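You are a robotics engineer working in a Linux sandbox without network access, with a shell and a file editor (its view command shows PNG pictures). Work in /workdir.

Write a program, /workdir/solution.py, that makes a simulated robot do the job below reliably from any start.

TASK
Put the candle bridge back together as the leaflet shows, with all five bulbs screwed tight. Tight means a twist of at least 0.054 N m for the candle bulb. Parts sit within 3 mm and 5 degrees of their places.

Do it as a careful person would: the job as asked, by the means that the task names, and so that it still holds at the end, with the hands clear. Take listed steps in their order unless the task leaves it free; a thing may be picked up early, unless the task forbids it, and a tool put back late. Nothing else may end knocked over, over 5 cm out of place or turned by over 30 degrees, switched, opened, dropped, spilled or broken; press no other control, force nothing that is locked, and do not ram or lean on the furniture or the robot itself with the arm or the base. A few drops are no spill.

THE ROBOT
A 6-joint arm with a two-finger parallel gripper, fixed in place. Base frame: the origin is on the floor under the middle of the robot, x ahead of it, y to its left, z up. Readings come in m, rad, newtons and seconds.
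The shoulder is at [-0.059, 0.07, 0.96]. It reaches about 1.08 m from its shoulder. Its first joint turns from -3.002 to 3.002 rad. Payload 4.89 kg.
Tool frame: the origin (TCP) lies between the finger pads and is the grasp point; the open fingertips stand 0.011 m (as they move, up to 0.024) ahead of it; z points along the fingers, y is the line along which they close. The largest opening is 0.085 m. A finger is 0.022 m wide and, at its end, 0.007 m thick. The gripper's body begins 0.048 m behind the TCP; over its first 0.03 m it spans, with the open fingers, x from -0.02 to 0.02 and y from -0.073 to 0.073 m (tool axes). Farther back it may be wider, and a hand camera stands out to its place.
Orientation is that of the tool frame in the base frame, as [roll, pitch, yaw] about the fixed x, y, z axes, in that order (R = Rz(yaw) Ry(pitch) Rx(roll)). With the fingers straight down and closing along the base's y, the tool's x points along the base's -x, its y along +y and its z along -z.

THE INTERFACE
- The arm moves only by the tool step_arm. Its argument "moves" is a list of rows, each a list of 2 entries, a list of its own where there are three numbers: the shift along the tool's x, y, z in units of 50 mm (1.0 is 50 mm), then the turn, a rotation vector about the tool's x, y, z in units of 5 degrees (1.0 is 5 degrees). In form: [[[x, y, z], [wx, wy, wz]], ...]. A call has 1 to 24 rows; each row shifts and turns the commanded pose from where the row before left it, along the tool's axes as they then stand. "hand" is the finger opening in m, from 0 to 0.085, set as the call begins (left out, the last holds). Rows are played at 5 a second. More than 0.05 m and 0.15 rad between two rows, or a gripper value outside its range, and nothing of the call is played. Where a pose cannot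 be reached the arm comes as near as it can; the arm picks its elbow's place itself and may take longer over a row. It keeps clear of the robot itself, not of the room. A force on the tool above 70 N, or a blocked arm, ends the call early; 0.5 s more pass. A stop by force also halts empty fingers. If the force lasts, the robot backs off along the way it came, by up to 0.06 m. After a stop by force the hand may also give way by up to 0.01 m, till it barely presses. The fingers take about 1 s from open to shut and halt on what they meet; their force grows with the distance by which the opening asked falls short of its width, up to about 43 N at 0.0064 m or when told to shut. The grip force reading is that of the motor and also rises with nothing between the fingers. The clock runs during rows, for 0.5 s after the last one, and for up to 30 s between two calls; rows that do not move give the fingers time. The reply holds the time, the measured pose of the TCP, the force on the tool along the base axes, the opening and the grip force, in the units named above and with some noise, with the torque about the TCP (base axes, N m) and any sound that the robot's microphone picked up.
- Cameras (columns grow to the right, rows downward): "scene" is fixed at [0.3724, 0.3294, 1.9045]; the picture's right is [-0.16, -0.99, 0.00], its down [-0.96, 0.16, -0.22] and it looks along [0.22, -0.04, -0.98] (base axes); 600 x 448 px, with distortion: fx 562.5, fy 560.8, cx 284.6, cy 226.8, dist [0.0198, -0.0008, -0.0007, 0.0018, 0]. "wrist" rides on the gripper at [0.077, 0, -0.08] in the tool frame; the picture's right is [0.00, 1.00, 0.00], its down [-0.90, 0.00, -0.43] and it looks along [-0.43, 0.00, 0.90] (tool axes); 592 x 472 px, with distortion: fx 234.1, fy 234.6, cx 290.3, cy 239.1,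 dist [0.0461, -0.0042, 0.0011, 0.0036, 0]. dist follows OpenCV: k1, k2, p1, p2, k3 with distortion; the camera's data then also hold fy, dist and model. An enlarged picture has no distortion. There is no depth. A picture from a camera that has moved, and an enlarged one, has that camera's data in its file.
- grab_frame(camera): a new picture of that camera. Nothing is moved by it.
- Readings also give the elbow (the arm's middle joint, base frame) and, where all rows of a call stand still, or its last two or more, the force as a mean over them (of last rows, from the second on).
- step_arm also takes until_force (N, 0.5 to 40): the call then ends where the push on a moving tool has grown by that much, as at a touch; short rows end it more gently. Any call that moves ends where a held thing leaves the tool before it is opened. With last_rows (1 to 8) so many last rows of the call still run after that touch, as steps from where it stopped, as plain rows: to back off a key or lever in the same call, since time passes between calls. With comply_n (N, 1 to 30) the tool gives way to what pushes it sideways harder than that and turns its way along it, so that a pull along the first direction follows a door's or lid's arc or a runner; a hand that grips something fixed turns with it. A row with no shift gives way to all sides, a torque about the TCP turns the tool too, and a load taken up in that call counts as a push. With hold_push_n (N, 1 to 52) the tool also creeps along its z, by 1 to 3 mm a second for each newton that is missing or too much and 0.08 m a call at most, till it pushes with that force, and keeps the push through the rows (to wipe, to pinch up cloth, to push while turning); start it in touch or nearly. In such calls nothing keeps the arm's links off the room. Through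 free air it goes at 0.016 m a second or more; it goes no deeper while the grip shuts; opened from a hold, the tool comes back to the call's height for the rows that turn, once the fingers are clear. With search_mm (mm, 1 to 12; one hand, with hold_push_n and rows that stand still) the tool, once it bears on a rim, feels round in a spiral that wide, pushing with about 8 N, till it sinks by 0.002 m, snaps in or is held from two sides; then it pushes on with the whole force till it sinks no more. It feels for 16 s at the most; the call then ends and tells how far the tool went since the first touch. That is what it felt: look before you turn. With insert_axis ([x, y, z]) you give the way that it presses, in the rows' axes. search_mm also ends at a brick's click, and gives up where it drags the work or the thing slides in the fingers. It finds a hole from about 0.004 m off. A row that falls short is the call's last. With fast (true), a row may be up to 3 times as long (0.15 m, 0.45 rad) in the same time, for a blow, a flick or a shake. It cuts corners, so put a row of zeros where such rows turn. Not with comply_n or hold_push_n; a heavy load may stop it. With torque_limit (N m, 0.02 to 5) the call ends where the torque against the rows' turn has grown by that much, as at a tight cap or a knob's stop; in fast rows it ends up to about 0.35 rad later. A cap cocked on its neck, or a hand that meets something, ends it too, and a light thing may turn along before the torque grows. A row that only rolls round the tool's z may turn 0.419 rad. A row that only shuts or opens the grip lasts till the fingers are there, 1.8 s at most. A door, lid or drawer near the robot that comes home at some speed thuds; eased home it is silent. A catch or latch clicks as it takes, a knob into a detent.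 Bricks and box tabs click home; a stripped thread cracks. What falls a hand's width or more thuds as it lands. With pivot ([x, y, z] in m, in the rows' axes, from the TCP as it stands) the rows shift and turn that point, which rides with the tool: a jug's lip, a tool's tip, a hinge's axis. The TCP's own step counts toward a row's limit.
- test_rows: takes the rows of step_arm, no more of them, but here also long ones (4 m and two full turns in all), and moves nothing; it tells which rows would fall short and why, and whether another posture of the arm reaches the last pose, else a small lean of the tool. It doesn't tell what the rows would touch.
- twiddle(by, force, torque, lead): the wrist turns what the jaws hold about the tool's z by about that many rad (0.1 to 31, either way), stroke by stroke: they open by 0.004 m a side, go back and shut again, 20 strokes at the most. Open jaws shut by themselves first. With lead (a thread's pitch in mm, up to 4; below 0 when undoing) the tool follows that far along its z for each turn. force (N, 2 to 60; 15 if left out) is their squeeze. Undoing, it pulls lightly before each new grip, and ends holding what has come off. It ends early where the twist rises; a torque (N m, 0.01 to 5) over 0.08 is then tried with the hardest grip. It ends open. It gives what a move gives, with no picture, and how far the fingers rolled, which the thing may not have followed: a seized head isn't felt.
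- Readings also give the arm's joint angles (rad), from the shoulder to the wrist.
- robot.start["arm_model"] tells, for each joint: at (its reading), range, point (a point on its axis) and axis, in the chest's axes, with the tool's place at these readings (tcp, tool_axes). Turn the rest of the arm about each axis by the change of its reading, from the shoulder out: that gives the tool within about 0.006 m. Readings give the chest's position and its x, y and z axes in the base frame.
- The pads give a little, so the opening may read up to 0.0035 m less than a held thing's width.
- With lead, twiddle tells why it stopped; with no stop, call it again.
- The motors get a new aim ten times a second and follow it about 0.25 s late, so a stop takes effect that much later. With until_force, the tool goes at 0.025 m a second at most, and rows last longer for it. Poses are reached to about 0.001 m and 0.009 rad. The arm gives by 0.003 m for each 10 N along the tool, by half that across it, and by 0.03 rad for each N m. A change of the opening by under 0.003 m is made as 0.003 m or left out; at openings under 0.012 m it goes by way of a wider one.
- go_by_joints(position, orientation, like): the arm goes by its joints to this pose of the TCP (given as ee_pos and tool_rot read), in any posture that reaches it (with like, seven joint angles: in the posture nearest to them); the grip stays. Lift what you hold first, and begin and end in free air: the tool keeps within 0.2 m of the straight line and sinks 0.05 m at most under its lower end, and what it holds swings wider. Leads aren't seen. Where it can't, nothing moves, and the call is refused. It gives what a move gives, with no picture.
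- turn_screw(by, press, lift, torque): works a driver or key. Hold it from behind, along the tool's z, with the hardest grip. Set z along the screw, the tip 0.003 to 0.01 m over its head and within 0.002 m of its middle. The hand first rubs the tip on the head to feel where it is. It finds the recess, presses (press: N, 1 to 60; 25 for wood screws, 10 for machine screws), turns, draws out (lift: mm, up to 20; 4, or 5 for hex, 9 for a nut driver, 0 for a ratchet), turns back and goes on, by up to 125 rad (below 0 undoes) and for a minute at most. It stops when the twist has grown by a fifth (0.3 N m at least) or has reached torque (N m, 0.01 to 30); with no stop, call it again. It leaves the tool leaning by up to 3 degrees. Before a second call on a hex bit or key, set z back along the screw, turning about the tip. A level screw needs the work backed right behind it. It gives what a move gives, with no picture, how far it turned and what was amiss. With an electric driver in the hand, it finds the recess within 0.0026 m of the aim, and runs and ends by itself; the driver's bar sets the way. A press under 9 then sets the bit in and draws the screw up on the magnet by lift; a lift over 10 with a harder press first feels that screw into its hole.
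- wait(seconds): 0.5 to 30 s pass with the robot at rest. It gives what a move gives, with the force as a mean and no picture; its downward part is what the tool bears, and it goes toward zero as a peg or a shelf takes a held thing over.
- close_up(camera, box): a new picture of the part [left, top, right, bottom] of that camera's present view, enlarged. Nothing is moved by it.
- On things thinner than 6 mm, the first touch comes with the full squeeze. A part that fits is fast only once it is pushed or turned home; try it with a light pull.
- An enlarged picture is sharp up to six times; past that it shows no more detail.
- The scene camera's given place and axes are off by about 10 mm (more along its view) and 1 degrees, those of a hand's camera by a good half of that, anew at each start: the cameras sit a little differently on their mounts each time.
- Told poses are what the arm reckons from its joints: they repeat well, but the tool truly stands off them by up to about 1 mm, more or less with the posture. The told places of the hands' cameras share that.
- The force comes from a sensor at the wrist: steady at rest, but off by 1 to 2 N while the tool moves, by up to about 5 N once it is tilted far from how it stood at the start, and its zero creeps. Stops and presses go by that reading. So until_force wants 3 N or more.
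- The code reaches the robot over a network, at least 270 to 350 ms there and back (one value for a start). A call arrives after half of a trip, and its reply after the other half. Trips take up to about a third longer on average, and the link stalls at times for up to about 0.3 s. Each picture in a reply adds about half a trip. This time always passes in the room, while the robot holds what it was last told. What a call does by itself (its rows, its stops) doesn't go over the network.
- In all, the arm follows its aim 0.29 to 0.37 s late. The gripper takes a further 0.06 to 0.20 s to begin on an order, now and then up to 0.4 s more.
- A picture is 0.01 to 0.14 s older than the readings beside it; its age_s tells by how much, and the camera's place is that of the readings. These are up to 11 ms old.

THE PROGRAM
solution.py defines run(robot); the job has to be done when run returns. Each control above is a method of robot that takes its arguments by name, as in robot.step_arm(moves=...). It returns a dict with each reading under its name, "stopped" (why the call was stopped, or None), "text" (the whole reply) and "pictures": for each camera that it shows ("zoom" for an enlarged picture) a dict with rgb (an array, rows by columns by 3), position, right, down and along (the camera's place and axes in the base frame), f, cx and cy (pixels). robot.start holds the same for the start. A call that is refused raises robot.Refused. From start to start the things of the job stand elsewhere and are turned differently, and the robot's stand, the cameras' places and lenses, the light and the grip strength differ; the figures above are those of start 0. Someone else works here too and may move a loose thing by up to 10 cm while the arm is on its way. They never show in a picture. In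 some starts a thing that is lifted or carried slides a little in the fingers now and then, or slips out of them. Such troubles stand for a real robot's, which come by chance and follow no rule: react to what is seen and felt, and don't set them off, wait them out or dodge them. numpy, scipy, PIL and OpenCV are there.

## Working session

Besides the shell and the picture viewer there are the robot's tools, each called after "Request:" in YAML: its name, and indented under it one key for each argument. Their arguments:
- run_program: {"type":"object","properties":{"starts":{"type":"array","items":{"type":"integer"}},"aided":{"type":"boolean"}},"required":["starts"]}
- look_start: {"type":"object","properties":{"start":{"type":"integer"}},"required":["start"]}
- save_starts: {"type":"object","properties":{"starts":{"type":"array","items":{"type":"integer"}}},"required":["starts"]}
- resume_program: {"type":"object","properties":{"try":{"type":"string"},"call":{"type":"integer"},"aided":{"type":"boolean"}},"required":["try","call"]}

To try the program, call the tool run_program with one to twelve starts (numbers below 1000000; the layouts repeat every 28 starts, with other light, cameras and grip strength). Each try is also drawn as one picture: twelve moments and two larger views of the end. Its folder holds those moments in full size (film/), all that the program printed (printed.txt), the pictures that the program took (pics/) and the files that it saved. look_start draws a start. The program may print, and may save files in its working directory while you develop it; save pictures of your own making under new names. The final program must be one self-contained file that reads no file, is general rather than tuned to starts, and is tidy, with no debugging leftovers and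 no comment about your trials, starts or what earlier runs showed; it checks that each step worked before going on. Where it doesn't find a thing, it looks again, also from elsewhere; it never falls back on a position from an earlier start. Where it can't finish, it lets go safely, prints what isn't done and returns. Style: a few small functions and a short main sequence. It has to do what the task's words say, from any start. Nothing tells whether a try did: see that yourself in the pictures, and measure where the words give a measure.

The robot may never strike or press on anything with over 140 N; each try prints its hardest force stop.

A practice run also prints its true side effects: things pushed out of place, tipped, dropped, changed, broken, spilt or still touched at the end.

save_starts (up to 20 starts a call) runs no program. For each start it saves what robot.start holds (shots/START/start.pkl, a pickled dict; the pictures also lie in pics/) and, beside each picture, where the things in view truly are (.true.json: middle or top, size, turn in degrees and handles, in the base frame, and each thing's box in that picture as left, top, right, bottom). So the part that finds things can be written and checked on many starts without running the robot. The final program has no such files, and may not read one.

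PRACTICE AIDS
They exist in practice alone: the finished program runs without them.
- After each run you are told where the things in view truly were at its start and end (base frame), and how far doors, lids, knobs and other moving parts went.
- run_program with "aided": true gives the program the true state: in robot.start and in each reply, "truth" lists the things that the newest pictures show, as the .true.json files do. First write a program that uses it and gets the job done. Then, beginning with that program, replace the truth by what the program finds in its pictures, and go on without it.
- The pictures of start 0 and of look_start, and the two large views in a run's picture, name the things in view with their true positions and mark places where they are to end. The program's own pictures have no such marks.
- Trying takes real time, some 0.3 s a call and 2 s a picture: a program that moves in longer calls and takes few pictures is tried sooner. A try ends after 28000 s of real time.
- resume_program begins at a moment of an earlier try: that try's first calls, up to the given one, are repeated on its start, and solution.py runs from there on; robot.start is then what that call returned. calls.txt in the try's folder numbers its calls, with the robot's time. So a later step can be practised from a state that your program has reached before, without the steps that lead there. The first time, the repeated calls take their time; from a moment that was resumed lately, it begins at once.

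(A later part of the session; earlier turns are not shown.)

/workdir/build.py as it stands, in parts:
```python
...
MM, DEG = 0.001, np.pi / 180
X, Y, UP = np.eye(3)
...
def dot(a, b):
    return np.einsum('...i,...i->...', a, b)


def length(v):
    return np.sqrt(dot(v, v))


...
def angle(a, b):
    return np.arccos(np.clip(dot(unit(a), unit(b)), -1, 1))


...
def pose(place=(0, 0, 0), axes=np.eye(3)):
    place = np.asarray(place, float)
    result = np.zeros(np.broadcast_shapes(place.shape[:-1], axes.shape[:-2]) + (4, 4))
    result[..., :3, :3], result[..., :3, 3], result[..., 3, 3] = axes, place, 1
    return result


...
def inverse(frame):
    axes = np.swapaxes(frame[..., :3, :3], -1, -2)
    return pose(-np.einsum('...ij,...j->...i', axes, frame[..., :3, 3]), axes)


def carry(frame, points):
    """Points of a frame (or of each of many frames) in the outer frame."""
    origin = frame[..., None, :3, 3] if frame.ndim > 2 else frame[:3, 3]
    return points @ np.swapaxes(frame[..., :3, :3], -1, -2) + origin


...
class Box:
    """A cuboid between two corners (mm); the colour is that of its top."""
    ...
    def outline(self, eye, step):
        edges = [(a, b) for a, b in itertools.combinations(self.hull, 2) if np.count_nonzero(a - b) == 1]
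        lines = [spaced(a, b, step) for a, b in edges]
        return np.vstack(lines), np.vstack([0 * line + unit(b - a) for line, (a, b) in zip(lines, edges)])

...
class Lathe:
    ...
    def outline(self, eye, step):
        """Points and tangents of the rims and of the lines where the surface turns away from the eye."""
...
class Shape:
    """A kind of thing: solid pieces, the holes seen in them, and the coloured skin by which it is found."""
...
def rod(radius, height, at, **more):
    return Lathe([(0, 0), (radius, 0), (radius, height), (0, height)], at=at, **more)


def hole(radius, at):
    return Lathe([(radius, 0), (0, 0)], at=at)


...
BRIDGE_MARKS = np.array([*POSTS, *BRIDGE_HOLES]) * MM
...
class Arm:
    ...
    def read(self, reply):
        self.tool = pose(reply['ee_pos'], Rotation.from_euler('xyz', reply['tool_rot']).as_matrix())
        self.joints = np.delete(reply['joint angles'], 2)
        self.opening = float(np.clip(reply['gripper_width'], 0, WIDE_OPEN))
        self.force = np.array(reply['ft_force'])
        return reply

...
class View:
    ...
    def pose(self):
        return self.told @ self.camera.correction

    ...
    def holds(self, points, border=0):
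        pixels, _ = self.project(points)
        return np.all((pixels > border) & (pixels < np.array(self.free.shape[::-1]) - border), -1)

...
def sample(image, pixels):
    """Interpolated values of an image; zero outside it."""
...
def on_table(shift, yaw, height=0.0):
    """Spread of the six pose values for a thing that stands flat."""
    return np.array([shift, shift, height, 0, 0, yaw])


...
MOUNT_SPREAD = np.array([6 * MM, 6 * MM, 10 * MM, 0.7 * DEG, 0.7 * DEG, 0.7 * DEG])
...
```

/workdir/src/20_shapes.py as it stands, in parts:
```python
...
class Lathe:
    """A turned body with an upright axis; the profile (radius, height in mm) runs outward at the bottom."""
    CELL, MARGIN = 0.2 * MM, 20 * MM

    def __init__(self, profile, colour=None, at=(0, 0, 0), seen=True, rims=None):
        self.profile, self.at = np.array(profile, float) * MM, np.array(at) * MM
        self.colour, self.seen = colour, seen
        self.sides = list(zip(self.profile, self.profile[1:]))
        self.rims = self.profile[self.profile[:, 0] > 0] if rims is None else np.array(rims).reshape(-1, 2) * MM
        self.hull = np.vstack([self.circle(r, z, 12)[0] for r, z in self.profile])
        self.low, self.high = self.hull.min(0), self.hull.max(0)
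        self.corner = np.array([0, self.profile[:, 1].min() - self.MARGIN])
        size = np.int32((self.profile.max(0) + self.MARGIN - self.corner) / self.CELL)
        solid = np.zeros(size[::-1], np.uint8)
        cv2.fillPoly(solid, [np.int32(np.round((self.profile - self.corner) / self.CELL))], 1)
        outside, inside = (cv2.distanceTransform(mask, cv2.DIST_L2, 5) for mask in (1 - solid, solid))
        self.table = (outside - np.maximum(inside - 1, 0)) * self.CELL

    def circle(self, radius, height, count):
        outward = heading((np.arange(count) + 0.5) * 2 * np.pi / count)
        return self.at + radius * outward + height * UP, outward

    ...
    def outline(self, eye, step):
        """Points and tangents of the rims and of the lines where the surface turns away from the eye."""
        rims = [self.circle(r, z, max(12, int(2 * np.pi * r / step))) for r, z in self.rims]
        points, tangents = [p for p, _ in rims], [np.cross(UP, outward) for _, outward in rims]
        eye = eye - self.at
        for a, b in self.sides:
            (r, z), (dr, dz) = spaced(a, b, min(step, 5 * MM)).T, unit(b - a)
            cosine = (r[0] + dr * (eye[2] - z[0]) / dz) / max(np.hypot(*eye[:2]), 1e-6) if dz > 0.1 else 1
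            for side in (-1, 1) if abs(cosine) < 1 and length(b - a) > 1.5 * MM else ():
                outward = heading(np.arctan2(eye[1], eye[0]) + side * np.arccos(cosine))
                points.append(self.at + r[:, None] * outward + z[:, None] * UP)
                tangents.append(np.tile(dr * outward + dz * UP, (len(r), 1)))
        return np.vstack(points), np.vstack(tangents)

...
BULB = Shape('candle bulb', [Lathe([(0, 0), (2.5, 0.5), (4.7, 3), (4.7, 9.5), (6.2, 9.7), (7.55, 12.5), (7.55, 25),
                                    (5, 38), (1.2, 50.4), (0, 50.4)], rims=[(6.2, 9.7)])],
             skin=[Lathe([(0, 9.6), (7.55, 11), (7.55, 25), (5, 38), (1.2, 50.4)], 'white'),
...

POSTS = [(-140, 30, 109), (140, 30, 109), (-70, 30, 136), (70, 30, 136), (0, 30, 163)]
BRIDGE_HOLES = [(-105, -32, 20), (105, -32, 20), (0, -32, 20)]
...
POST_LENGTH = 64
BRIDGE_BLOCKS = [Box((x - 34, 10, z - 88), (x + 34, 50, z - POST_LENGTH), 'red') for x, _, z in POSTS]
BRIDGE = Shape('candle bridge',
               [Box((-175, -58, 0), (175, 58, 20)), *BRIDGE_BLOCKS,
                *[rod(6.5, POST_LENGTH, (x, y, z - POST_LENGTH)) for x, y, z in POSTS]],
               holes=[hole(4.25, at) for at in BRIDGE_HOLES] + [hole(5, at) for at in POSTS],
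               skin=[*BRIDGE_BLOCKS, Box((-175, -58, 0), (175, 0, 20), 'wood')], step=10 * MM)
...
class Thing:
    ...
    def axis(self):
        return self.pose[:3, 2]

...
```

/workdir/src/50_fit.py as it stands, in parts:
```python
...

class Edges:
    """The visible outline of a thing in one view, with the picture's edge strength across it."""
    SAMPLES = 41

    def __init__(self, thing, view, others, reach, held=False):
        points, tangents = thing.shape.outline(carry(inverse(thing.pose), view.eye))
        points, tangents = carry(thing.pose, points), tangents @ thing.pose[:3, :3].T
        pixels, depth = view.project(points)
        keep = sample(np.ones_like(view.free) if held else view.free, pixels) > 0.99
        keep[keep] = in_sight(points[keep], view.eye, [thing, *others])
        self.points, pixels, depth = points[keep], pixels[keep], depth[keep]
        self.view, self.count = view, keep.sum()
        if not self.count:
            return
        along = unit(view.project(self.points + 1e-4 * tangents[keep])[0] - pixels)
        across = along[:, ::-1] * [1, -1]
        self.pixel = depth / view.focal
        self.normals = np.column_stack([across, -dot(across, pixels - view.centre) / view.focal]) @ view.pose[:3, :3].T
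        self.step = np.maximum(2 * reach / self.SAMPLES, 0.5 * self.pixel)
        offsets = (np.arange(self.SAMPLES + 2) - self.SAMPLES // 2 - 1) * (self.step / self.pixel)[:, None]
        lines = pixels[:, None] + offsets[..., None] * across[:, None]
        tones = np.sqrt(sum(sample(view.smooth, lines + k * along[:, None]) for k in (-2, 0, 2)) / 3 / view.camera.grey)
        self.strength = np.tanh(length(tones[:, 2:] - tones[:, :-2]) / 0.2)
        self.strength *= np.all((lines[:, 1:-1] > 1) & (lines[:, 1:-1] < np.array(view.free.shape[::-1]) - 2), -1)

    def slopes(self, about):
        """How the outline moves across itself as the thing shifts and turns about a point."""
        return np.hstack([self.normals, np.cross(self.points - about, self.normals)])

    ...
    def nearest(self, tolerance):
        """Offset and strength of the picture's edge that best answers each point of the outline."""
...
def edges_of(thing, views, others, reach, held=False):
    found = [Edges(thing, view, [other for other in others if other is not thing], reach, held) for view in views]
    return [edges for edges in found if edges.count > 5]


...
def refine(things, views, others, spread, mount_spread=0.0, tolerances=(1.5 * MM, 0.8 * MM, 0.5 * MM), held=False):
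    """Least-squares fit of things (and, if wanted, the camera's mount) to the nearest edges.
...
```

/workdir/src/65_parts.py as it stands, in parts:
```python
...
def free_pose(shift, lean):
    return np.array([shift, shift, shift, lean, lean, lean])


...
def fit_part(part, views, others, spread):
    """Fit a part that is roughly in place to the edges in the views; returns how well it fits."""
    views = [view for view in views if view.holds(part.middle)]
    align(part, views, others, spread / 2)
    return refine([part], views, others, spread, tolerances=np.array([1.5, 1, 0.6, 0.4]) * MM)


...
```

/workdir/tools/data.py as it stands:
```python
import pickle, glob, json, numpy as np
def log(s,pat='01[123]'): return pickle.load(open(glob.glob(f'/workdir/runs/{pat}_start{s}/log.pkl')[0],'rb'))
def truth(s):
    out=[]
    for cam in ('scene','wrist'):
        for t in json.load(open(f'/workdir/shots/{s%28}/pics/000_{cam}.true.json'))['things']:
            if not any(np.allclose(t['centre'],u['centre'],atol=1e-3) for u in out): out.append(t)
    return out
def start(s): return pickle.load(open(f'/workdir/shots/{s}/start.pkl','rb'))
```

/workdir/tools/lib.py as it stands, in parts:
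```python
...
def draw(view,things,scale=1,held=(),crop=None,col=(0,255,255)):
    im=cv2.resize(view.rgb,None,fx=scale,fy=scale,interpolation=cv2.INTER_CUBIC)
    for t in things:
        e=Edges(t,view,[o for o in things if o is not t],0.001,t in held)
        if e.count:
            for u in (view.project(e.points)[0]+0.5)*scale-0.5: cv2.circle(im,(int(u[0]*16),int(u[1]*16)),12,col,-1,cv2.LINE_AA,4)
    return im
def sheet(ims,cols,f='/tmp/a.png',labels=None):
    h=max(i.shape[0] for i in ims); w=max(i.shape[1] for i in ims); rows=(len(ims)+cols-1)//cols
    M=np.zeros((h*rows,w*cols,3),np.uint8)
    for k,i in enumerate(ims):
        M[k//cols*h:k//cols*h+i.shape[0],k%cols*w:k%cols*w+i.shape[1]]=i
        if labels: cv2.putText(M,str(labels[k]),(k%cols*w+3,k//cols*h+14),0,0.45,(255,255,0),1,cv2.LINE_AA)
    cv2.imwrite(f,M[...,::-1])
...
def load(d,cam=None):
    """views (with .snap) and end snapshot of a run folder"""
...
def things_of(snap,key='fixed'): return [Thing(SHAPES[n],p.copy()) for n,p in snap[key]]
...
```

Request:
run_program:
  starts: [0,9,1,21]

```text
start 0: the program ran to its end; ended at 231 s after 134 calls; force stops 0; side effects: none; picture: runs/017_start0/film.png
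truly, at the start (base frame, m): candle bridge middle [0.726, 0.238, 0.821], turned -85.0 degrees; drip ring middle [0.851, 0.568, 0.746], turned 28.0 degrees; candle sleeve middle [0.551, 0.391, 0.77], turned -150.0 degrees; drip ring middle [0.552, 0.653, 0.746], turned 87.0 degrees; candle sleeve middle [0.645, 0.502, 0.782], turned -72.0 degrees; drip ring middle [0.843, 0.456, 0.746], turned -101.0 degrees; candle sleeve middle [0.632, 0.648, 0.77], turned -111.0 degrees; drip ring middle [0.814, 0.668, 0.746], turned -153.0 degrees; candle sleeve middle [0.556, 0.448, 0.782], turned -62.0 degrees; drip ring middle [0.765, 0.485, 0.758], turned -90.0 degrees; candle sleeve middle [0.563, 0.325, 0.77], turned -100.0 degrees; fir tree middle [0.582, 0.229, 0.777], turned -32.0 degrees; toadstool middle [0.508, 0.161, 0.768], turned -94.0 degrees; fir tree middle [0.848, 0.117, 0.777], turned 10.0 degrees; candle bulb middle [0.641, -0.155, 0.748], turned -179.0 degrees; candle bulb middle [0.649, 0.134, 0.747], turned 100.0 degrees
truly, at the end (base frame, m): candle bridge middle [0.726, 0.238, 0.821], turned -85.0 degrees; drip ring middle [0.851, 0.568, 0.746], turned 28.0 degrees; candle sleeve middle [0.551, 0.391, 0.77], turned -150.0 degrees; drip ring middle [0.552, 0.653, 0.746], turned 87.0 degrees; candle sleeve middle [0.645, 0.502, 0.782], turned -72.0 degrees; drip ring middle [0.843, 0.456, 0.746], turned -101.0 degrees; candle sleeve middle [0.632, 0.648, 0.77], turned -111.0 degrees; drip ring middle [0.814, 0.668, 0.746], turned -153.0 degrees; candle sleeve middle [0.556, 0.448, 0.782], turned -62.0 degrees; drip ring middle [0.765, 0.485, 0.758], turned -90.0 degrees; candle sleeve middle [0.563, 0.325, 0.77], turned -100.0 degrees; fir tree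 middle [0.582, 0.229, 0.777], turned -32.0 degrees; toadstool middle [0.508, 0.161, 0.768], turned -94.0 degrees; fir tree middle [0.848, 0.117, 0.777], turned 10.0 degrees; candle bulb middle [0.641, -0.155, 0.748], turned -179.0 degrees; candle bulb middle [0.649, 0.134, 0.747], turned 100.0 degrees
sup 0.70 [725.2 238.8 741.6] 17 cpu 18 real 75
real 181

start 9: the program ran to its end; ended at 230 s after 135 calls; force stops 0; side effects: none; picture: runs/017_start9/film.png
truly, at the start (base frame, m): candle bridge middle [0.605, 0.28, 0.821], turned -90.0 degrees; drip ring middle [0.388, 0.523, 0.746], turned 93.0 degrees; candle sleeve middle [0.571, 0.697, 0.77], turned 32.0 degrees; drip ring middle [0.77, 0.606, 0.746], turned -170.0 degrees; candle sleeve middle [0.583, 0.599, 0.782], turned 126.0 degrees; drip ring middle [0.707, 0.329, 0.746], turned 145.0 degrees; candle sleeve middle [0.729, 0.472, 0.77], turned -57.0 degrees; drip ring middle [0.635, 0.584, 0.758], turned 115.0 degrees; candle sleeve middle [0.382, 0.451, 0.77], turned -26.0 degrees; drip ring middle [0.467, 0.281, 0.746], turned -72.0 degrees; candle sleeve middle [0.504, 0.458, 0.749], turned 4.0 degrees; fir tree middle [0.783, 0.042, 0.755], turned -91.0 degrees; toadstool middle [0.483, 0.172, 0.768], turned -103.0 degrees; fir tree middle [0.637, -0.117, 0.764], turned 40.0 degrees; candle bulb middle [0.702, 0.18, 0.748], turned -129.0 degrees; candle bulb middle [0.488, 0.239, 0.748], turned -94.0 degrees
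truly, at the end (base frame, m): candle bridge middle [0.605, 0.28, 0.821], turned -90.0 degrees; drip ring middle [0.388, 0.523, 0.746], turned 93.0 degrees; candle sleeve middle [0.571, 0.697, 0.77], turned 32.0 degrees; drip ring middle [0.77, 0.606, 0.746], turned -170.0 degrees; candle sleeve middle [0.583, 0.599, 0.782], turned 126.0 degrees; drip ring middle [0.707, 0.329, 0.746], turned 145.0 degrees; candle sleeve middle [0.729, 0.472, 0.77], turned -57.0 degrees; drip ring middle [0.635, 0.584, 0.758], turned 115.0 degrees; candle sleeve middle [0.382, 0.451, 0.77], turned -26.0 degrees; drip ring middle [0.467, 0.281, 0.746], turned -72.0 degrees; candle sleeve middle [0.504, 0.458, 0.749], turned 4.0 degrees; fir tree middle [0.783, 0.042, 0.755], turned -91.0 degrees; toadstool middle [0.483, 0.172, 0.768], turned -103.0 degrees; fir tree middle [0.637, -0.117, 0.764], turned 40.0 degrees; candle bulb middle [0.702, 0.18, 0.748], turned -129.0 degrees; candle bulb middle [0.488, 0.239, 0.748], turned -94.0 degrees
sup 0.70 [606.8 280.9 740.5] 17 cpu 21 real 78
real 187

start 1: the program ran to its end; ended at 238 s after 141 calls; force stops 0; side effects: none; picture: runs/017_start1/film.png
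truly, at the start (base frame, m): candle bridge middle [0.584, 0.247, 0.821], turned -88.0 degrees; drip ring middle [0.554, 0.591, 0.758], turned -42.0 degrees; candle sleeve middle [0.377, 0.459, 0.77], turned 116.0 degrees; drip ring middle [0.688, 0.61, 0.752], turned 127.0 degrees; candle sleeve middle [0.72, 0.528, 0.77], turned -48.0 degrees; drip ring middle [0.709, 0.332, 0.746], turned -135.0 degrees; candle sleeve middle [0.757, 0.498, 0.77], turned 176.0 degrees; drip ring middle [0.456, 0.284, 0.746], turned 47.0 degrees; candle sleeve middle [0.398, 0.36, 0.77], turned 160.0 degrees; drip ring middle [0.446, 0.715, 0.746], turned -123.0 degrees; candle sleeve middle [0.458, 0.658, 0.77], turned 180.0 degrees; fir tree middle [0.459, 0.108, 0.777], turned -110.0 degrees; toadstool middle [0.416, -0.157, 0.754], turned -169.0 degrees; fir tree middle [0.687, 0.239, 0.777], turned 66.0 degrees; candle bulb middle [0.45, 0.2, 0.748], turned -107.0 degrees; candle bulb middle [0.695, -0.118, 0.748], turned 103.0 degrees
truly, at the end (base frame, m): candle bridge middle [0.584, 0.247, 0.821], turned -88.0 degrees; drip ring middle [0.554, 0.591, 0.758], turned -42.0 degrees; candle sleeve middle [0.377, 0.459, 0.77], turned 116.0 degrees; drip ring middle [0.688, 0.61, 0.752], turned 127.0 degrees; candle sleeve middle [0.72, 0.528, 0.77], turned -48.0 degrees; drip ring middle [0.709, 0.332, 0.746], turned -135.0 degrees; candle sleeve middle [0.757, 0.498, 0.77], turned 176.0 degrees; drip ring middle [0.456, 0.284, 0.746], turned 47.0 degrees; candle sleeve middle [0.398, 0.36, 0.77], turned 160.0 degrees; drip ring middle [0.446, 0.715, 0.746], turned -123.0 degrees; candle sleeve middle [0.458, 0.658, 0.77], turned 180.0 degrees; fir tree middle [0.459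, 0.108, 0.777], turned -110.0 degrees; toadstool middle [0.416, -0.157, 0.754], turned -169.0 degrees; fir tree middle [0.687, 0.239, 0.777], turned 66.0 degrees; candle bulb middle [0.45, 0.2, 0.748], turned -107.0 degrees; candle bulb middle [0.695, -0.118, 0.748], turned 103.0 degrees
sup 0.62 [584.6 248.7 741.6] 18 cpu 18 real 69
real 183

start 21: the program ran to its end; ended at 238 s after 140 calls; force stops 0; side effects: none; picture: runs/017_start21/film.png
truly, at the start (base frame, m): candle bridge middle [0.555, 0.23, 0.821], turned -90.0 degrees; drip ring middle [0.36, 0.345, 0.746], turned 150.0 degrees; candle sleeve middle [0.425, 0.377, 0.77], turned 56.0 degrees; drip ring middle [0.368, 0.607, 0.754], turned -161.0 degrees; candle sleeve middle [0.623, 0.479, 0.782], turned 128.0 degrees; drip ring middle [0.439, 0.264, 0.746], turned -47.0 degrees; candle sleeve middle [0.682, 0.306, 0.77], turned 129.0 degrees; drip ring middle [0.711, 0.528, 0.746], turned -149.0 degrees; candle sleeve middle [0.684, 0.403, 0.77], turned 8.0 degrees; drip ring middle [0.73, 0.632, 0.746], turned 179.0 degrees; candle sleeve middle [0.642, 0.396, 0.77], turned 79.0 degrees; fir tree middle [0.426, 0.075, 0.777], turned -130.0 degrees; toadstool middle [0.353, 0.072, 0.768], turned 121.0 degrees; fir tree middle [0.728, -0.152, 0.777], turned -99.0 degrees; candle bulb middle [0.451, -0.02, 0.777], turned -111.0 degrees; candle bulb middle [0.314, 0.175, 0.748], turned -126.0 degrees
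truly, at the end (base frame, m): candle bridge middle [0.555, 0.23, 0.821], turned -90.0 degrees; drip ring middle [0.36, 0.345, 0.746], turned 150.0 degrees; candle sleeve middle [0.425, 0.377, 0.77], turned 56.0 degrees; drip ring middle [0.368, 0.607, 0.754], turned -161.0 degrees; candle sleeve middle [0.623, 0.479, 0.782], turned 128.0 degrees; drip ring middle [0.439, 0.264, 0.746], turned -47.0 degrees; candle sleeve middle [0.682, 0.306, 0.77], turned 129.0 degrees; drip ring middle [0.711, 0.528, 0.746], turned -149.0 degrees; candle sleeve middle [0.684, 0.403, 0.77], turned 8.0 degrees; drip ring middle [0.73, 0.632, 0.746], turned 179.0 degrees; candle sleeve middle [0.642, 0.396, 0.77], turned 79.0 degrees; fir tree middle [0.426, 0.075, 0.777], turned -130.0 degrees; toadstool middle [0.353, 0.072, 0.768], turned 121.0 degrees; fir tree middle [0.728, -0.152, 0.777], turned -99.0 degrees; candle bulb middle [0.451, -0.02, 0.777], turned -111.0 degrees; candle bulb middle [0.314, 0.175, 0.748], turned -126.0 degrees
sup 0.70 [556.1 230.4 740.9] 18 cpu 17 real 73
real 186
```

```bash
cd /workdir; cat > tools/dims.py <<'E'
from scipy.spatial import cKDTree
def dims_step(make,p,data,spread,mount_spread,tol,prior=3.0,held=False):
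    """one Gauss-Newton step on the dimensions p (dict, mm); data: list of (thing, views, others)"""
    keys=list(p); base=make(p); pert=[make({**p,k:p[k]+0.002}) for k in keys]
    H=np.eye(len(keys))/prior**2; g=np.zeros(len(keys)); sups=[]
    for thing,views,others in data:
        thing.shape=base
        sups.append(refine([thing],views,others,spread,mount_spread,tolerances=(tol,tol),held=held))
        sp=np.concatenate([spread,np.zeros(6)+mount_spread]); R=[];O=[];W=[]
        for e in edges_of(thing,views,others,3*tol,held):
            eye=carry(inverse(thing.pose),e.view.eye); P=carry(thing.pose,base.outline(eye)[0]); idx=cKDTree(P).query(e.points)[1]
            cols=[]
            for s in pert:
                Q=carry(thing.pose,s.outline(eye)[0]); d=dot((Q-P)[idx],e.normals)/0.002 if len(Q)==len(P) else np.zeros(e.count)
                cols.append(np.where(np.abs(d)<5e-3,d,0))
            r=np.hstack([e.slopes(thing.middle),-e.slopes(e.view.eye)@np.kron(np.eye(2),e.view.pose[:3,:3])])*sp
            o,w=e.nearest(tol); R.append(np.hstack([np.array(cols).T,r])); O.append(o); W.append(w/(e.pixel**2+(0.3*MM)**2))
        if not R: continue
        R=np.vstack(R);O=np.concatenate(O);W=np.concatenate(W); A=(R.T*W)@R; b=(R.T*W)@O; n=len(keys)
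        C=A[:n,n:]@np.linalg.inv(A[n:,n:]+np.eye(12)); H+=A[:n,:n]-C@A[n:,:n]; g+=b[:n]-C@b[n:]
    d=np.linalg.solve(H,g); sd=np.sqrt(np.diag(np.linalg.inv(H)))
    return {k:p[k]+x for k,x in zip(keys,d)},dict(zip(keys,sd)),np.mean(sups)
def show(p,sd=None): print(' '.join('%s=%.2f'%(k,v)+('(%.2f)'%sd[k] if sd else '') for k,v in p.items()))
E
cat > /tmp/t3.py <<'E'
exec(open('/workdir/tools/lib.py').read()); exec(open('/workdir/tools/dims.py').read())
def make(p):
    g=type('g',(),p)
    posts=[(-2*g.px,g.py,g.t0),(2*g.px,g.py,g.t0),(-g.px,g.py,g.t1),(g.px,g.py,g.t1),(0,g.py,g.t2)]
    blocks=[Box((x-g.bx,g.by0,z-g.pl-g.bh),(x+g.bx,g.by1,z-g.pl)) for x,_,z in posts]
    return Shape('b',[Box((-g.L,-g.W,g.z0),(g.L,g.W,20)),*blocks,*[rod(g.pr,g.pl,(x,y,z-g.pl)) for x,y,z in posts]],
        holes=[hole(g.hr,(x,g.hy,20)) for x in (-g.hx,0,g.hx)]+[hole(g.sr,a) for a in posts],step=6.1*MM)
p=dict(L=175,W=58,z0=3,px=70,py=30,t0=109,t1=136,t2=163,bx=34,by0=10,by1=50,bh=24,pl=64,pr=6.5,hr=4.25,hx=105,hy=-32,sr=5)
data=[]
for st in (0,9,1,21):
    V,end=load(f'017_start{st}'); T=things_of(end); data.append((T[0],[v for v in V[3:] if v.holds(carry(T[0].pose,BRIDGE_MARKS)).sum()>=2],T[1:5]+things_of(end,'loose'))); print(len(data[-1][1]))
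for tol in (2,1.5,1.5,1,1,1,.6,.6):
    p,sd,s=dims_step(make,p,data,on_table(5*MM,DEG,5*MM),MOUNT_SPREAD,tol*MM); print('%.2f'%s,end=' '); show(p)
for t,V,_ in data: print(t.pose[:3,3]*1e3,V[0].camera.mount*1e3)
E
python3 /tmp/t3.py
```

```text
13
14
13
13
0.90 L=175.25 W=58.07 z0=2.95 px=70.04 py=30.01 t0=108.69 t1=135.79 t2=162.76 bx=34.18 by0=9.46 by1=50.64 bh=24.62 pl=63.61 pr=6.34 hr=3.80 hx=105.08 hy=-31.93 sr=4.67
0.88 L=175.29 W=58.09 z0=2.83 px=70.05 py=30.01 t0=108.57 t1=135.65 t2=162.64 bx=34.31 by0=9.22 by1=50.93 bh=24.71 pl=63.49 pr=6.33 hr=3.75 hx=105.09 hy=-31.91 sr=4.60
0.89 L=175.29 W=58.09 z0=2.79 px=70.05 py=30.01 t0=108.53 t1=135.53 t2=162.56 bx=34.38 by0=9.05 by1=51.14 bh=24.59 pl=63.46 pr=6.33 hr=3.74 hx=105.09 hy=-31.91 sr=4.58
0.83 L=175.29 W=58.10 z0=2.79 px=70.06 py=30.01 t0=108.56 t1=135.51 t2=162.57 bx=34.42 by0=8.96 by1=51.28 bh=24.46 pl=63.50 pr=6.34 hr=3.74 hx=105.08 hy=-31.91 sr=4.58
0.83 L=175.29 W=58.10 z0=2.77 px=70.06 py=30.01 t0=108.59 t1=135.50 t2=162.58 bx=34.44 by0=8.85 by1=51.36 bh=24.30 pl=63.56 pr=6.34 hr=3.74 hx=105.09 hy=-31.91 sr=4.58
0.84 L=175.29 W=58.11 z0=2.76 px=70.06 py=30.01 t0=108.61 t1=135.48 t2=162.57 bx=34.47 by0=8.77 by1=51.41 bh=24.16 pl=63.62 pr=6.34 hr=3.74 hx=105.09 hy=-31.91 sr=4.58
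0.77 L=175.29 W=58.12 z0=2.76 px=70.06 py=30.02 t0=108.64 t1=135.47 t2=162.58 bx=34.47 by0=8.74 by1=51.42 bh=24.10 pl=63.64 pr=6.33 hr=3.72 hx=105.08 hy=-31.90 sr=4.57
0.77 L=175.29 W=58.12 z0=2.77 px=70.06 py=30.02 t0=108.65 t1=135.46 t2=162.59 bx=34.47 by0=8.71 by1=51.43 bh=24.04 pl=63.67 pr=6.33 hr=3.70 hx=105.08 hy=-31.90 sr=4.56
[725.268 238.881 741.419] [-1.357 -6.974  5.651 14.374  1.439 12.529]
[606.894 280.898 740.509] [ 2.118  0.451 -5.192  1.179 -2.307 -2.034]
[584.627 248.699 741.189] [ 1.93  -2.554 -4.829 -8.629  0.389  0.021]
[556.031 230.418 740.826] [-4.352  0.497 -5.279  3.619  3.914 -1.285]
```

```bash
cd /workdir; python3 - <<'E'
s=open('/workdir/src/50_fit.py').read()
s=s.replace("""        tones = np.sqrt(sum(sample(view.smooth, lines + k * along[:, None]) for k in (-2, 0, 2)) / 3 / view.camera.grey)
        self.strength = np.tanh(length(tones[:, 2:] - tones[:, :-2]) / 0.2)
""","""        tones = sum(sample(view.smooth, lines + k * along[:, None]) for k in (-2, 0, 2)) / 3 / view.camera.grey
        level = cv2.GaussianBlur(tones, (13, 1), 3, borderType=cv2.BORDER_REPLICATE)[:, 1:-1] + 0.05
        self.strength = np.tanh(length((tones[:, 2:] ** GAMMA - tones[:, :-2] ** GAMMA) / level ** (GAMMA - 0.5)) / (0.4 * GAMMA))
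""")
s=s.replace("class Edges:","GAMMA = 1.0\n\n\nclass Edges:")
open('/workdir/src/50_fit.py','w').write(s)
s=open('/tmp/t3.py').read()
s=s[:s.index('for tol in')]+'''
p.update(bx=34.5,by0=8.7,by1=51.3,hr=4,sr=4.7)
for GAMMA in (1,1.6,2.2):
    for tol in (1.5,1,.6,.6): p,sd,s=dims_step(make,p,data,on_table(5*MM,DEG,5*MM),MOUNT_SPREAD,tol*MM)
    print(GAMMA,'%.2f'%s,end=' '); show(p); print([round(t.pose[2,3]*1e3,1) for t,_,_ in data])
'''
open('/tmp/t3.py','w').write(s)
E
python3 /tmp/t3.py
```

```text
13
14
13
13
1 0.77 L=175.25 W=58.08 z0=2.85 px=70.05 py=30.01 t0=108.70 t1=135.54 t2=162.68 bx=34.51 by0=8.56 by1=51.46 bh=23.85 pl=63.82 pr=6.36 hr=3.80 hx=105.07 hy=-31.91 sr=4.68
[np.float64(741.4), np.float64(740.5), np.float64(741.2), np.float64(740.8)]
1.6 0.76 L=175.21 W=58.04 z0=2.83 px=70.04 py=30.01 t0=108.69 t1=135.55 t2=162.70 bx=34.51 by0=8.45 by1=51.51 bh=23.84 pl=63.80 pr=6.38 hr=3.89 hx=105.07 hy=-31.92 sr=4.78
[np.float64(741.4), np.float64(740.5), np.float64(741.2), np.float64(740.8)]
2.2 0.75 L=175.16 W=58.01 z0=2.88 px=70.03 py=30.00 t0=108.70 t1=135.59 t2=162.73 bx=34.50 by0=8.38 by1=51.53 bh=23.85 pl=63.80 pr=6.40 hr=3.96 hx=105.07 hy=-31.93 sr=4.86
[np.float64(741.4), np.float64(740.5), np.float64(741.2), np.float64(740.8)]
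```

```bash
cd /workdir; python3 - <<'E'
s=open('/workdir/src/50_fit.py').read()
s=s.replace("GAMMA = 1.0\n\n\n","")
s=s.replace("""        self.strength = np.tanh(length((tones[:, 2:] ** GAMMA - tones[:, :-2] ** GAMMA) / level ** (GAMMA - 0.5)) / (0.4 * GAMMA))
""","""        light = tones ** 2.2
        self.strength = np.tanh(length((light[:, 2:] - light[:, :-2]) / level ** 1.7) / 0.9)
""")
open('/workdir/src/50_fit.py','w').write(s)
s=open('/workdir/src/20_shapes.py').read()
s=s.replace("Box((x - 34, 10, z - 88), (x + 34, 50, z - POST_LENGTH), 'red')","Box((x - 34.5, 8.5, z - 88), (x + 34.5, 51.5, z - POST_LENGTH), 'red')")
s=s.replace("[Box((-175, -58, 0), (175, 58, 20)), *BRIDGE_BLOCKS","[Box((-175, -58, 3), (175, 58, 20)), *BRIDGE_BLOCKS")
s=s.replace("POSTS = [(-140, 30, 109), (140, 30, 109), (-70, 30, 136), (70, 30, 136), (0, 30, 163)]","POSTS = [(-140, 30, 108.8), (140, 30, 108.8), (-70, 30, 135.8), (70, 30, 135.8), (0, 30, 162.8)]")
s=s.replace("hole(4.25, at)","hole(4.1, at)").replace("[hole(5, at) for at in POSTS]","[hole(4.9, at) for at in POSTS]")
open('/workdir/src/20_shapes.py','w').write(s)
E
cat >> tools/lib.py <<'E'
def close_sets(sts=(0,9,1,21),run='017'):
    """(start, part, its four close views, others)"""
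    out=[]
    for st in sts:
        V,end=load(f'{run}_start{st}'); T=things_of(end); L=things_of(end,'loose')
        for k,p in enumerate(L):
            C=V[15+4*k:19+4*k]; out.append((st,p,C,T[:6]+[q for q in L if q is not p]))
    return out
E
cat > /tmp/t4.py <<'E'
exec(open('/workdir/tools/lib.py').read())
S=close_sets(); ims=[];lab=[]
def add(name,cond,n):
    for st,p,C,O in [s for s in S if s[1].shape.name==name and cond(s[1])][:n]:
        fit_part(p,C,O,free_pose(4*MM,8*DEG)); sup=fit_part(p,C,O,free_pose(2*MM,3*DEG))
        for v in C[1::2]: ims.append(draw(v,[p])); lab.append('%d %.2f'%(st,sup))
add('drip ring',lambda p:True,2); add('candle sleeve',lambda p:abs(p.axis[2])<.5,1); add('candle sleeve',lambda p:True,1)
add('fir tree',lambda p:p.axis[2]<.8,1);add('fir tree',lambda p:True,1); add('toadstool',lambda p:p.axis[2]<.8,1);add('candle bulb',lambda p:True,1)
sheet(ims,4,labels=lab)
E
python3 /tmp/t4.py
```

```text
(no output)
```

View /tmp/a.png

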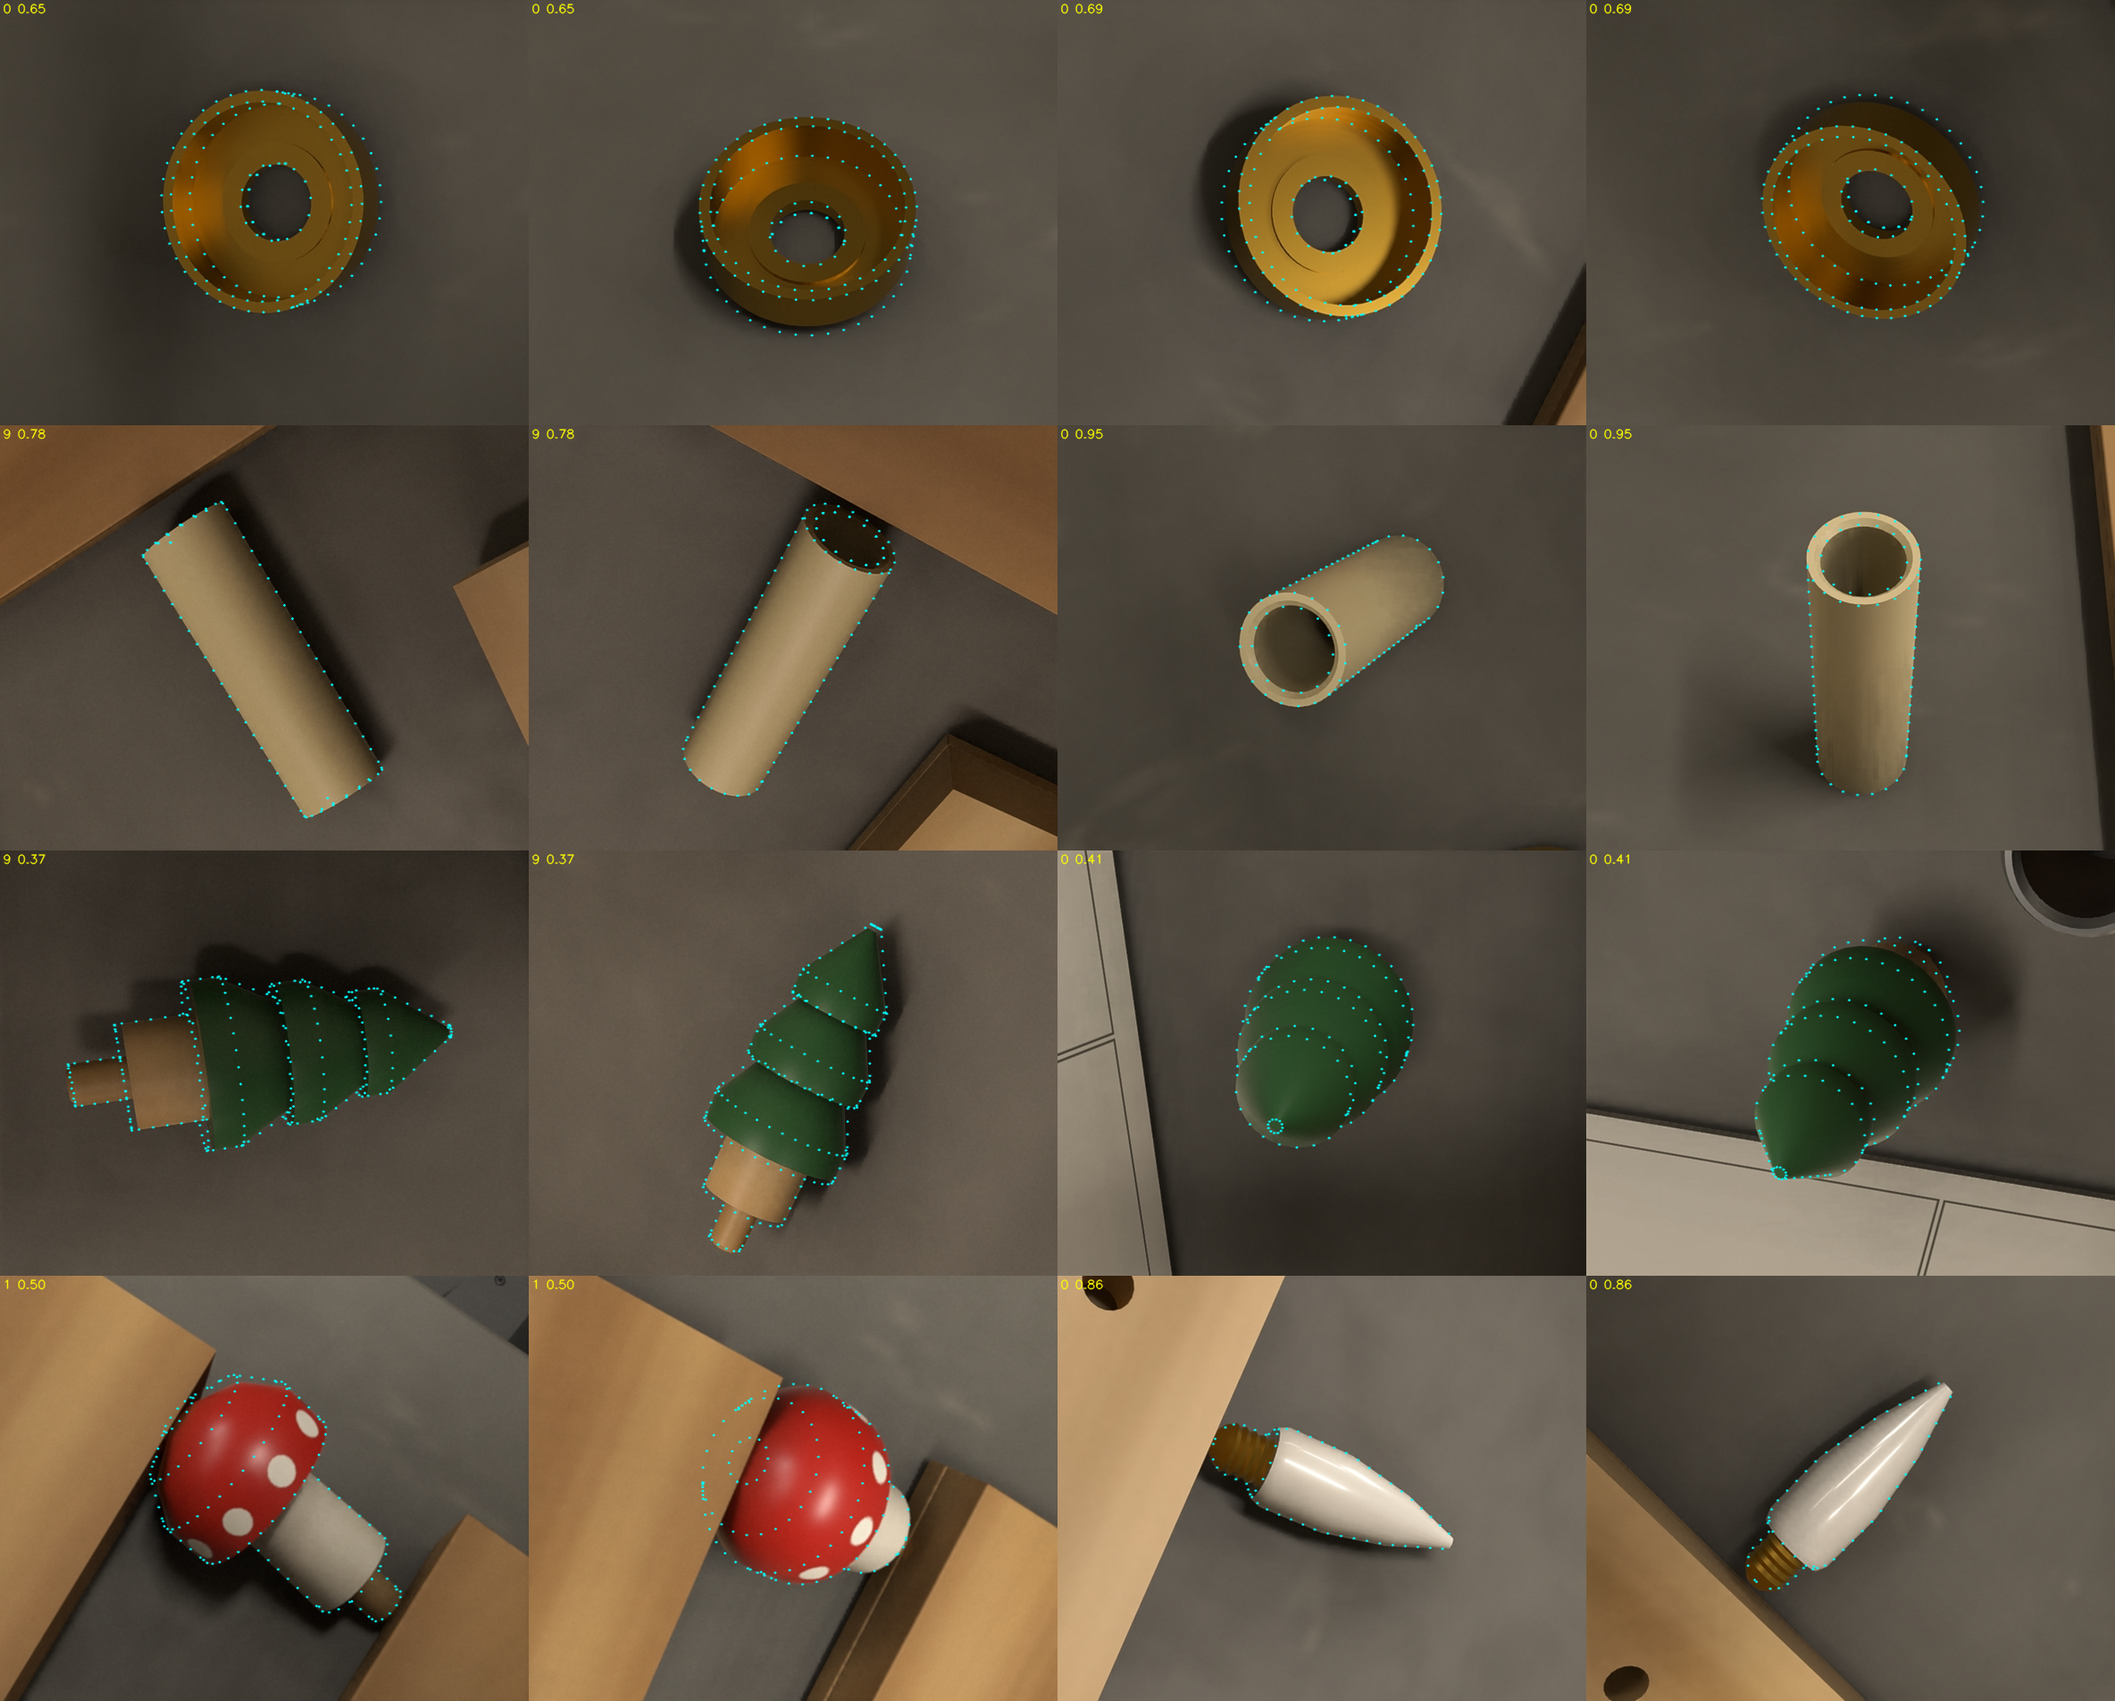

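```bash
cd /workdir; python3 - <<'E'
s=open('/workdir/src/20_shapes.py').read()
s=s.replace('''    """A turned body with an upright axis; the profile (radius, height in mm) runs outward at the bottom."""''','''    """A turned body with an upright axis; the profile (radius, height in mm) runs outward at the bottom.

    The corners of the profile with the given numbers (or else all) are sharp enough to be seen as rims.
    """''')
s=s.replace("at=(0, 0, 0), seen=True, rims=None):","at=(0, 0, 0), seen=True, sharp=None):")
s=s.replace("        self.rims = self.profile[self.profile[:, 0] > 0] if rims is None else np.array(rims).reshape(-1, 2) * MM\n","        self.sharp = range(len(profile)) if sharp is None else sharp\n")
s=s.replace('''        rims = [self.circle(r, z, max(12, int(2 * np.pi * r / step))) for r, z in self.rims]
        points, tangents = [p for p, _ in rims], [np.cross(UP, outward) for _, outward in rims]
        eye = eye - self.at
''','''        points, tangents, eye = [], [], eye - self.at
        for k in np.flatnonzero(self.profile[:-1, 0] > 0):
            rim, outward = self.circle(*self.profile[k], max(12, int(2 * np.pi * self.profile[k, 0] / step)))
            before, after = (dot((b - a)[1] * outward - (b - a)[0] * UP, eye + self.at - rim) for a, b in (self.sides[k - 1], self.sides[k]))
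            shown = (before * after < 0) | (k in self.sharp)
            points.append(rim[shown])
            tangents.append(np.cross(UP, outward[shown]))
''')
s=s.replace("(0, 50.4)], rims=[(6.2, 9.7)])","(0, 50.4)], sharp=[4])")
open('/workdir/src/20_shapes.py','w').write(s)
E
cat > /tmp/t5.py <<'E'
exec(open('/workdir/tools/lib.py').read()); exec(open('/workdir/tools/dims.py').read())
S=close_sets(); ims=[];lab=[]
def L(prof,sharp): return Shape('x',[Lathe(prof,sharp=sharp)],step=2.03*MM)
M={'drip ring':(lambda g:L([(g.h,0),(g.rb,0),(g.R,g.zk),(g.R,12),(g.Ri,12),(g.Ri,g.zi),(g.rf,g.zf),(g.h,g.zf),(g.h,0)],[3,4,7]),dict(h=7.1,rb=13,R=19.65,zk=4,Ri=17.7,zi=6,rf=11,zf=2)),
'candle sleeve':(lambda g:L([(g.c,0),(g.R,0),(g.R,g.H),(g.c,g.H),(g.r,g.H-g.d),(g.r,g.d),(g.c,0)],[1,2,4,5]),dict(c=7.9,R=9.2,H=59.5,r=7,d=1)),
'fir tree':(lambda g:L([(0,0),(g.p,0),(g.p,10),(g.t,10),(g.t,g.z1),(g.r1,g.z1),(g.r1,g.y1),(g.q1,g.z2),(g.r2,g.z2),(g.r2,g.y2),(g.q2,g.z3),(g.r3,g.z3),(g.r3,g.y3),(g.q3,g.H),(0,g.H)],[1,3,5,8,11]),dict(p=4,t=10,z1=26,r1=16,y1=31,q1=11,z2=42,r2=13.3,y2=47,q2=8.5,z3=57,r3=10,y3=61,q3=1.2,H=75)),
'toadstool':(lambda g:L([(0,0),(g.p,0),(g.p,g.z0),(g.t,g.z0),(g.t2,g.z1),(g.R,g.z1),(g.R2,42),(g.R3,48),(g.R4,53),(4,g.H),(0,g.H)],[1,3,5]),dict(p=4,z0=10,t=9.4,t2=8.5,z1=33,R=17,R2=17,R3=14.5,R4=9.5,H=56)),
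'candle bulb':(lambda g:L([(0,0),(g.r0,0),(g.rt,2.5),(g.rt,g.z0),(g.r1,g.z0),(g.r2,13),(g.r3,24),(g.r4,31),(g.r5,39),(g.r6,g.H),(0,g.H)],[4]),dict(r0=2.8,rt=4.7,z0=9.6,r1=6.5,r2=7.55,r3=7.55,r4=6.5,r5=4.8,r6=1.2,H=50.4))}
for name in sys.argv[1:]:
    mk,p=M[name]; make=lambda p:mk(type('g',(),p)); data=[]
    for st,t,C,O in [s for s in S if s[1].shape.name==name][:14]:
        t.shape=make(p); fit_part(t,C,O,free_pose(4*MM,8*DEG)); sup=fit_part(t,C,O,free_pose(2*MM,3*DEG)); data.append((t,C,O))
    for tol in (1.2,1,.8,.6,.6,.4,.4,.3):
        p,sd,s=dims_step(make,p,data,free_pose(2*MM,3*DEG),0,tol*MM)
    print(name,'%.2f'%s,end=' '); show(p,sd); print(np.array([[(carry(t.pose,t.shape.hull)[:,2].min()-O[5].pose[2,3])*1e3,angle(t.axis,UP)/DEG] for t,_,O in data]).T.round(1))
    data.sort(key=lambda d:d[0].axis[2])
    for t,C,O in (data[0],data[-1]):
        for v in C[1::2]: ims.append(draw(v,[t]))
sheet(ims,4)
E
time python3 /tmp/t5.py 'drip ring' 'candle sleeve' 'fir tree' toadstool 'candle bulb'
```

```text
drip ring 0.78 h=7.03(0.02) rb=13.00(3.00) R=19.69(0.01) zk=2.95(0.07) Ri=17.72(0.01) zi=12.03(0.04) rf=11.00(3.00) zf=3.98(0.05)
[[-0.4 -0.3 -0.5 11.9 -0.6  0.2 12.2 -0.2  0.2 -0.1 -0.1  1.8 12.1 -0.1]
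 [ 0.6  0.   0.2  0.2  0.1  0.2  0.2  0.3  0.1  0.   0.3 15.8  0.1  0.3]]
candle sleeve 0.84 c=8.14(0.29) R=9.23(0.01) H=59.47(0.08) r=7.01(0.02) d=0.95(0.04)
[[-0.4 11.7 11.8 -0.6 -0.3  0.9 -3.6  0.4  0.1  0.1 -0.  -0.2  0.3 -0.2]
 [ 0.1  0.   0.   0.1  0.2  0.3  0.2  0.1 90.   0.2  0.2  0.1  0.1  0.1]]
fir tree 0.63 p=4.05(0.09) t=10.05(0.06) z1=23.97(0.09) r1=15.91(0.03) y1=28.81(0.27) q1=10.22(0.19) z2=39.98(0.10) r2=13.44(0.04) y2=44.84(0.24) q2=7.92(0.21) z3=54.90(0.10) r3=9.95(0.04) y3=59.88(0.16) q3=0.97(0.14) H=72.88(0.15)
[[ 2.3  0.4  1.8  1.5  2.5  2.6]
 [ 0.2 98.5  0.1  0.   0.2  0.2]]
toadstool 0.82 p=4.14(0.14) z0=9.69(0.21) t=9.59(0.08) t2=8.59(0.19) z1=33.58(0.20) R=16.88(0.04) R2=16.99(0.05) R3=13.27(0.14) R4=9.16(0.19) H=55.77(0.49)
[[ 2.2  2.2 -0.5  1.8]
 [ 0.5  0.6 70.9  0.1]]
candle bulb 0.90 r0=1.90(0.13) rt=4.35(0.03) z0=10.36(0.07) r1=6.85(0.04) r2=7.57(0.03) r3=7.63(0.03) r4=6.60(0.03) r5=5.01(0.03) r6=1.16(0.04) H=50.41(0.08)
[[-0.4  0.3 -0.3 -0.3  0.3 -0.4  0.2 -0.1  0.2 -0.2 -0.4 -0.2 -0.3 -0.1]
 [89.7 90.  89.9 90.3 88.9 90.5 90.  90.  89.8 90.  90.2 90.1 89.7 89.8]]
real	0m48.061s
user	0m46.870s
sys	0m1.287s
```

```bash
cd /workdir; python3 - <<'E'
s=open('/tmp/t5.py').read()
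s=s.replace("(g.p,10),(g.t,10),(g.t,g.z1)","(g.p,12),(g.t,12),(g.t,g.z1)").replace("z1=26,r1=16,y1=31,q1=11,z2=42,r2=13.3,y2=47,q2=8.5,z3=57,r3=10,y3=61,q3=1.2","z1=26,r1=16,y1=31,q1=10.2,z2=42,r2=13.4,y2=47,q2=8,z3=57,r3=10,y3=62,q3=1")
s=s.replace("(g.p,g.z0),(g.t,g.z0),(g.t2,g.z1),(g.R,g.z1),(g.R2,42),(g.R3,48),(g.R4,53),(4,g.H),(0,g.H)],[1,3,5]),dict(p=4,z0=10,t=9.4,t2=8.5,z1=33,R=17,R2=17,R3=14.5,R4=9.5,H=56)","(g.p,12),(g.t,12),(g.t2,g.z1),(g.R,g.z1),(g.R2,g.z2),(g.R3,50),(g.R4,54),(4,g.H),(0,g.H)],[1,3,5]),dict(p=4,t=9.5,t2=8.5,z1=36,R=17,R2=17,z2=44,R3=13.5,R4=9.5,H=56.5)")
open('/tmp/t5.py','w').write(s)
E
python3 /tmp/t5.py 'fir tree' toadstool; grep -h -A12 '"toadstool"' shots/0/pics/000_scene.true.json | tr -d ' \n' | cut -c1-200; python3 -c "
import sys; sys.path.insert(0,'tools'); from data import *
print({t['name']:t['size'] for t in truth(0)})"
```

```text
fir tree 0.63 p=3.96(0.09) t=10.06(0.06) z1=25.92(0.09) r1=15.90(0.03) y1=30.83(0.26) q1=10.21(0.19) z2=41.96(0.09) r2=13.43(0.04) y2=46.82(0.24) q2=7.91(0.21) z3=56.88(0.10) r3=9.94(0.04) y3=61.86(0.16) q3=0.99(0.15) H=74.86(0.15)
[[ 0.4  0.3 -0.2 -0.4  0.6  0.6]
 [ 0.2 98.5  0.2  0.1  0.2  0.2]]
toadstool 0.81 p=3.66(0.17) t=9.64(0.07) t2=8.55(0.19) z1=36.00(0.18) R=16.89(0.04) R2=16.98(0.05) z2=44.53(0.22) R3=13.56(0.14) R4=8.22(0.52) H=57.10(0.36)
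[[-0.1 -0.2 -0.7 -0.6]
 [ 0.7  0.8 70.3  0.6]]
{"time_s":0.0,"things":[{"name":"candlebridge","centre":[0.726,0.238,0.821],"size":[0.35,0.116,0.163],"yaw":-85.0,"tilt":0,"foot_top_z":[0.74,0.903],"box":[209,134,379,224]},{"name":"dripring","centre
{'candle bridge': [0.35, 0.116, 0.163], 'drip ring': [0.039, 0.039, 0.012], 'candle sleeve': [0.018, 0.018, 0.06], 'fir tree': [0.032, 0.032, 0.075], 'toadstool': [0.034, 0.034, 0.056], 'candle bulb': [0.015, 0.015, 0.05]}
```

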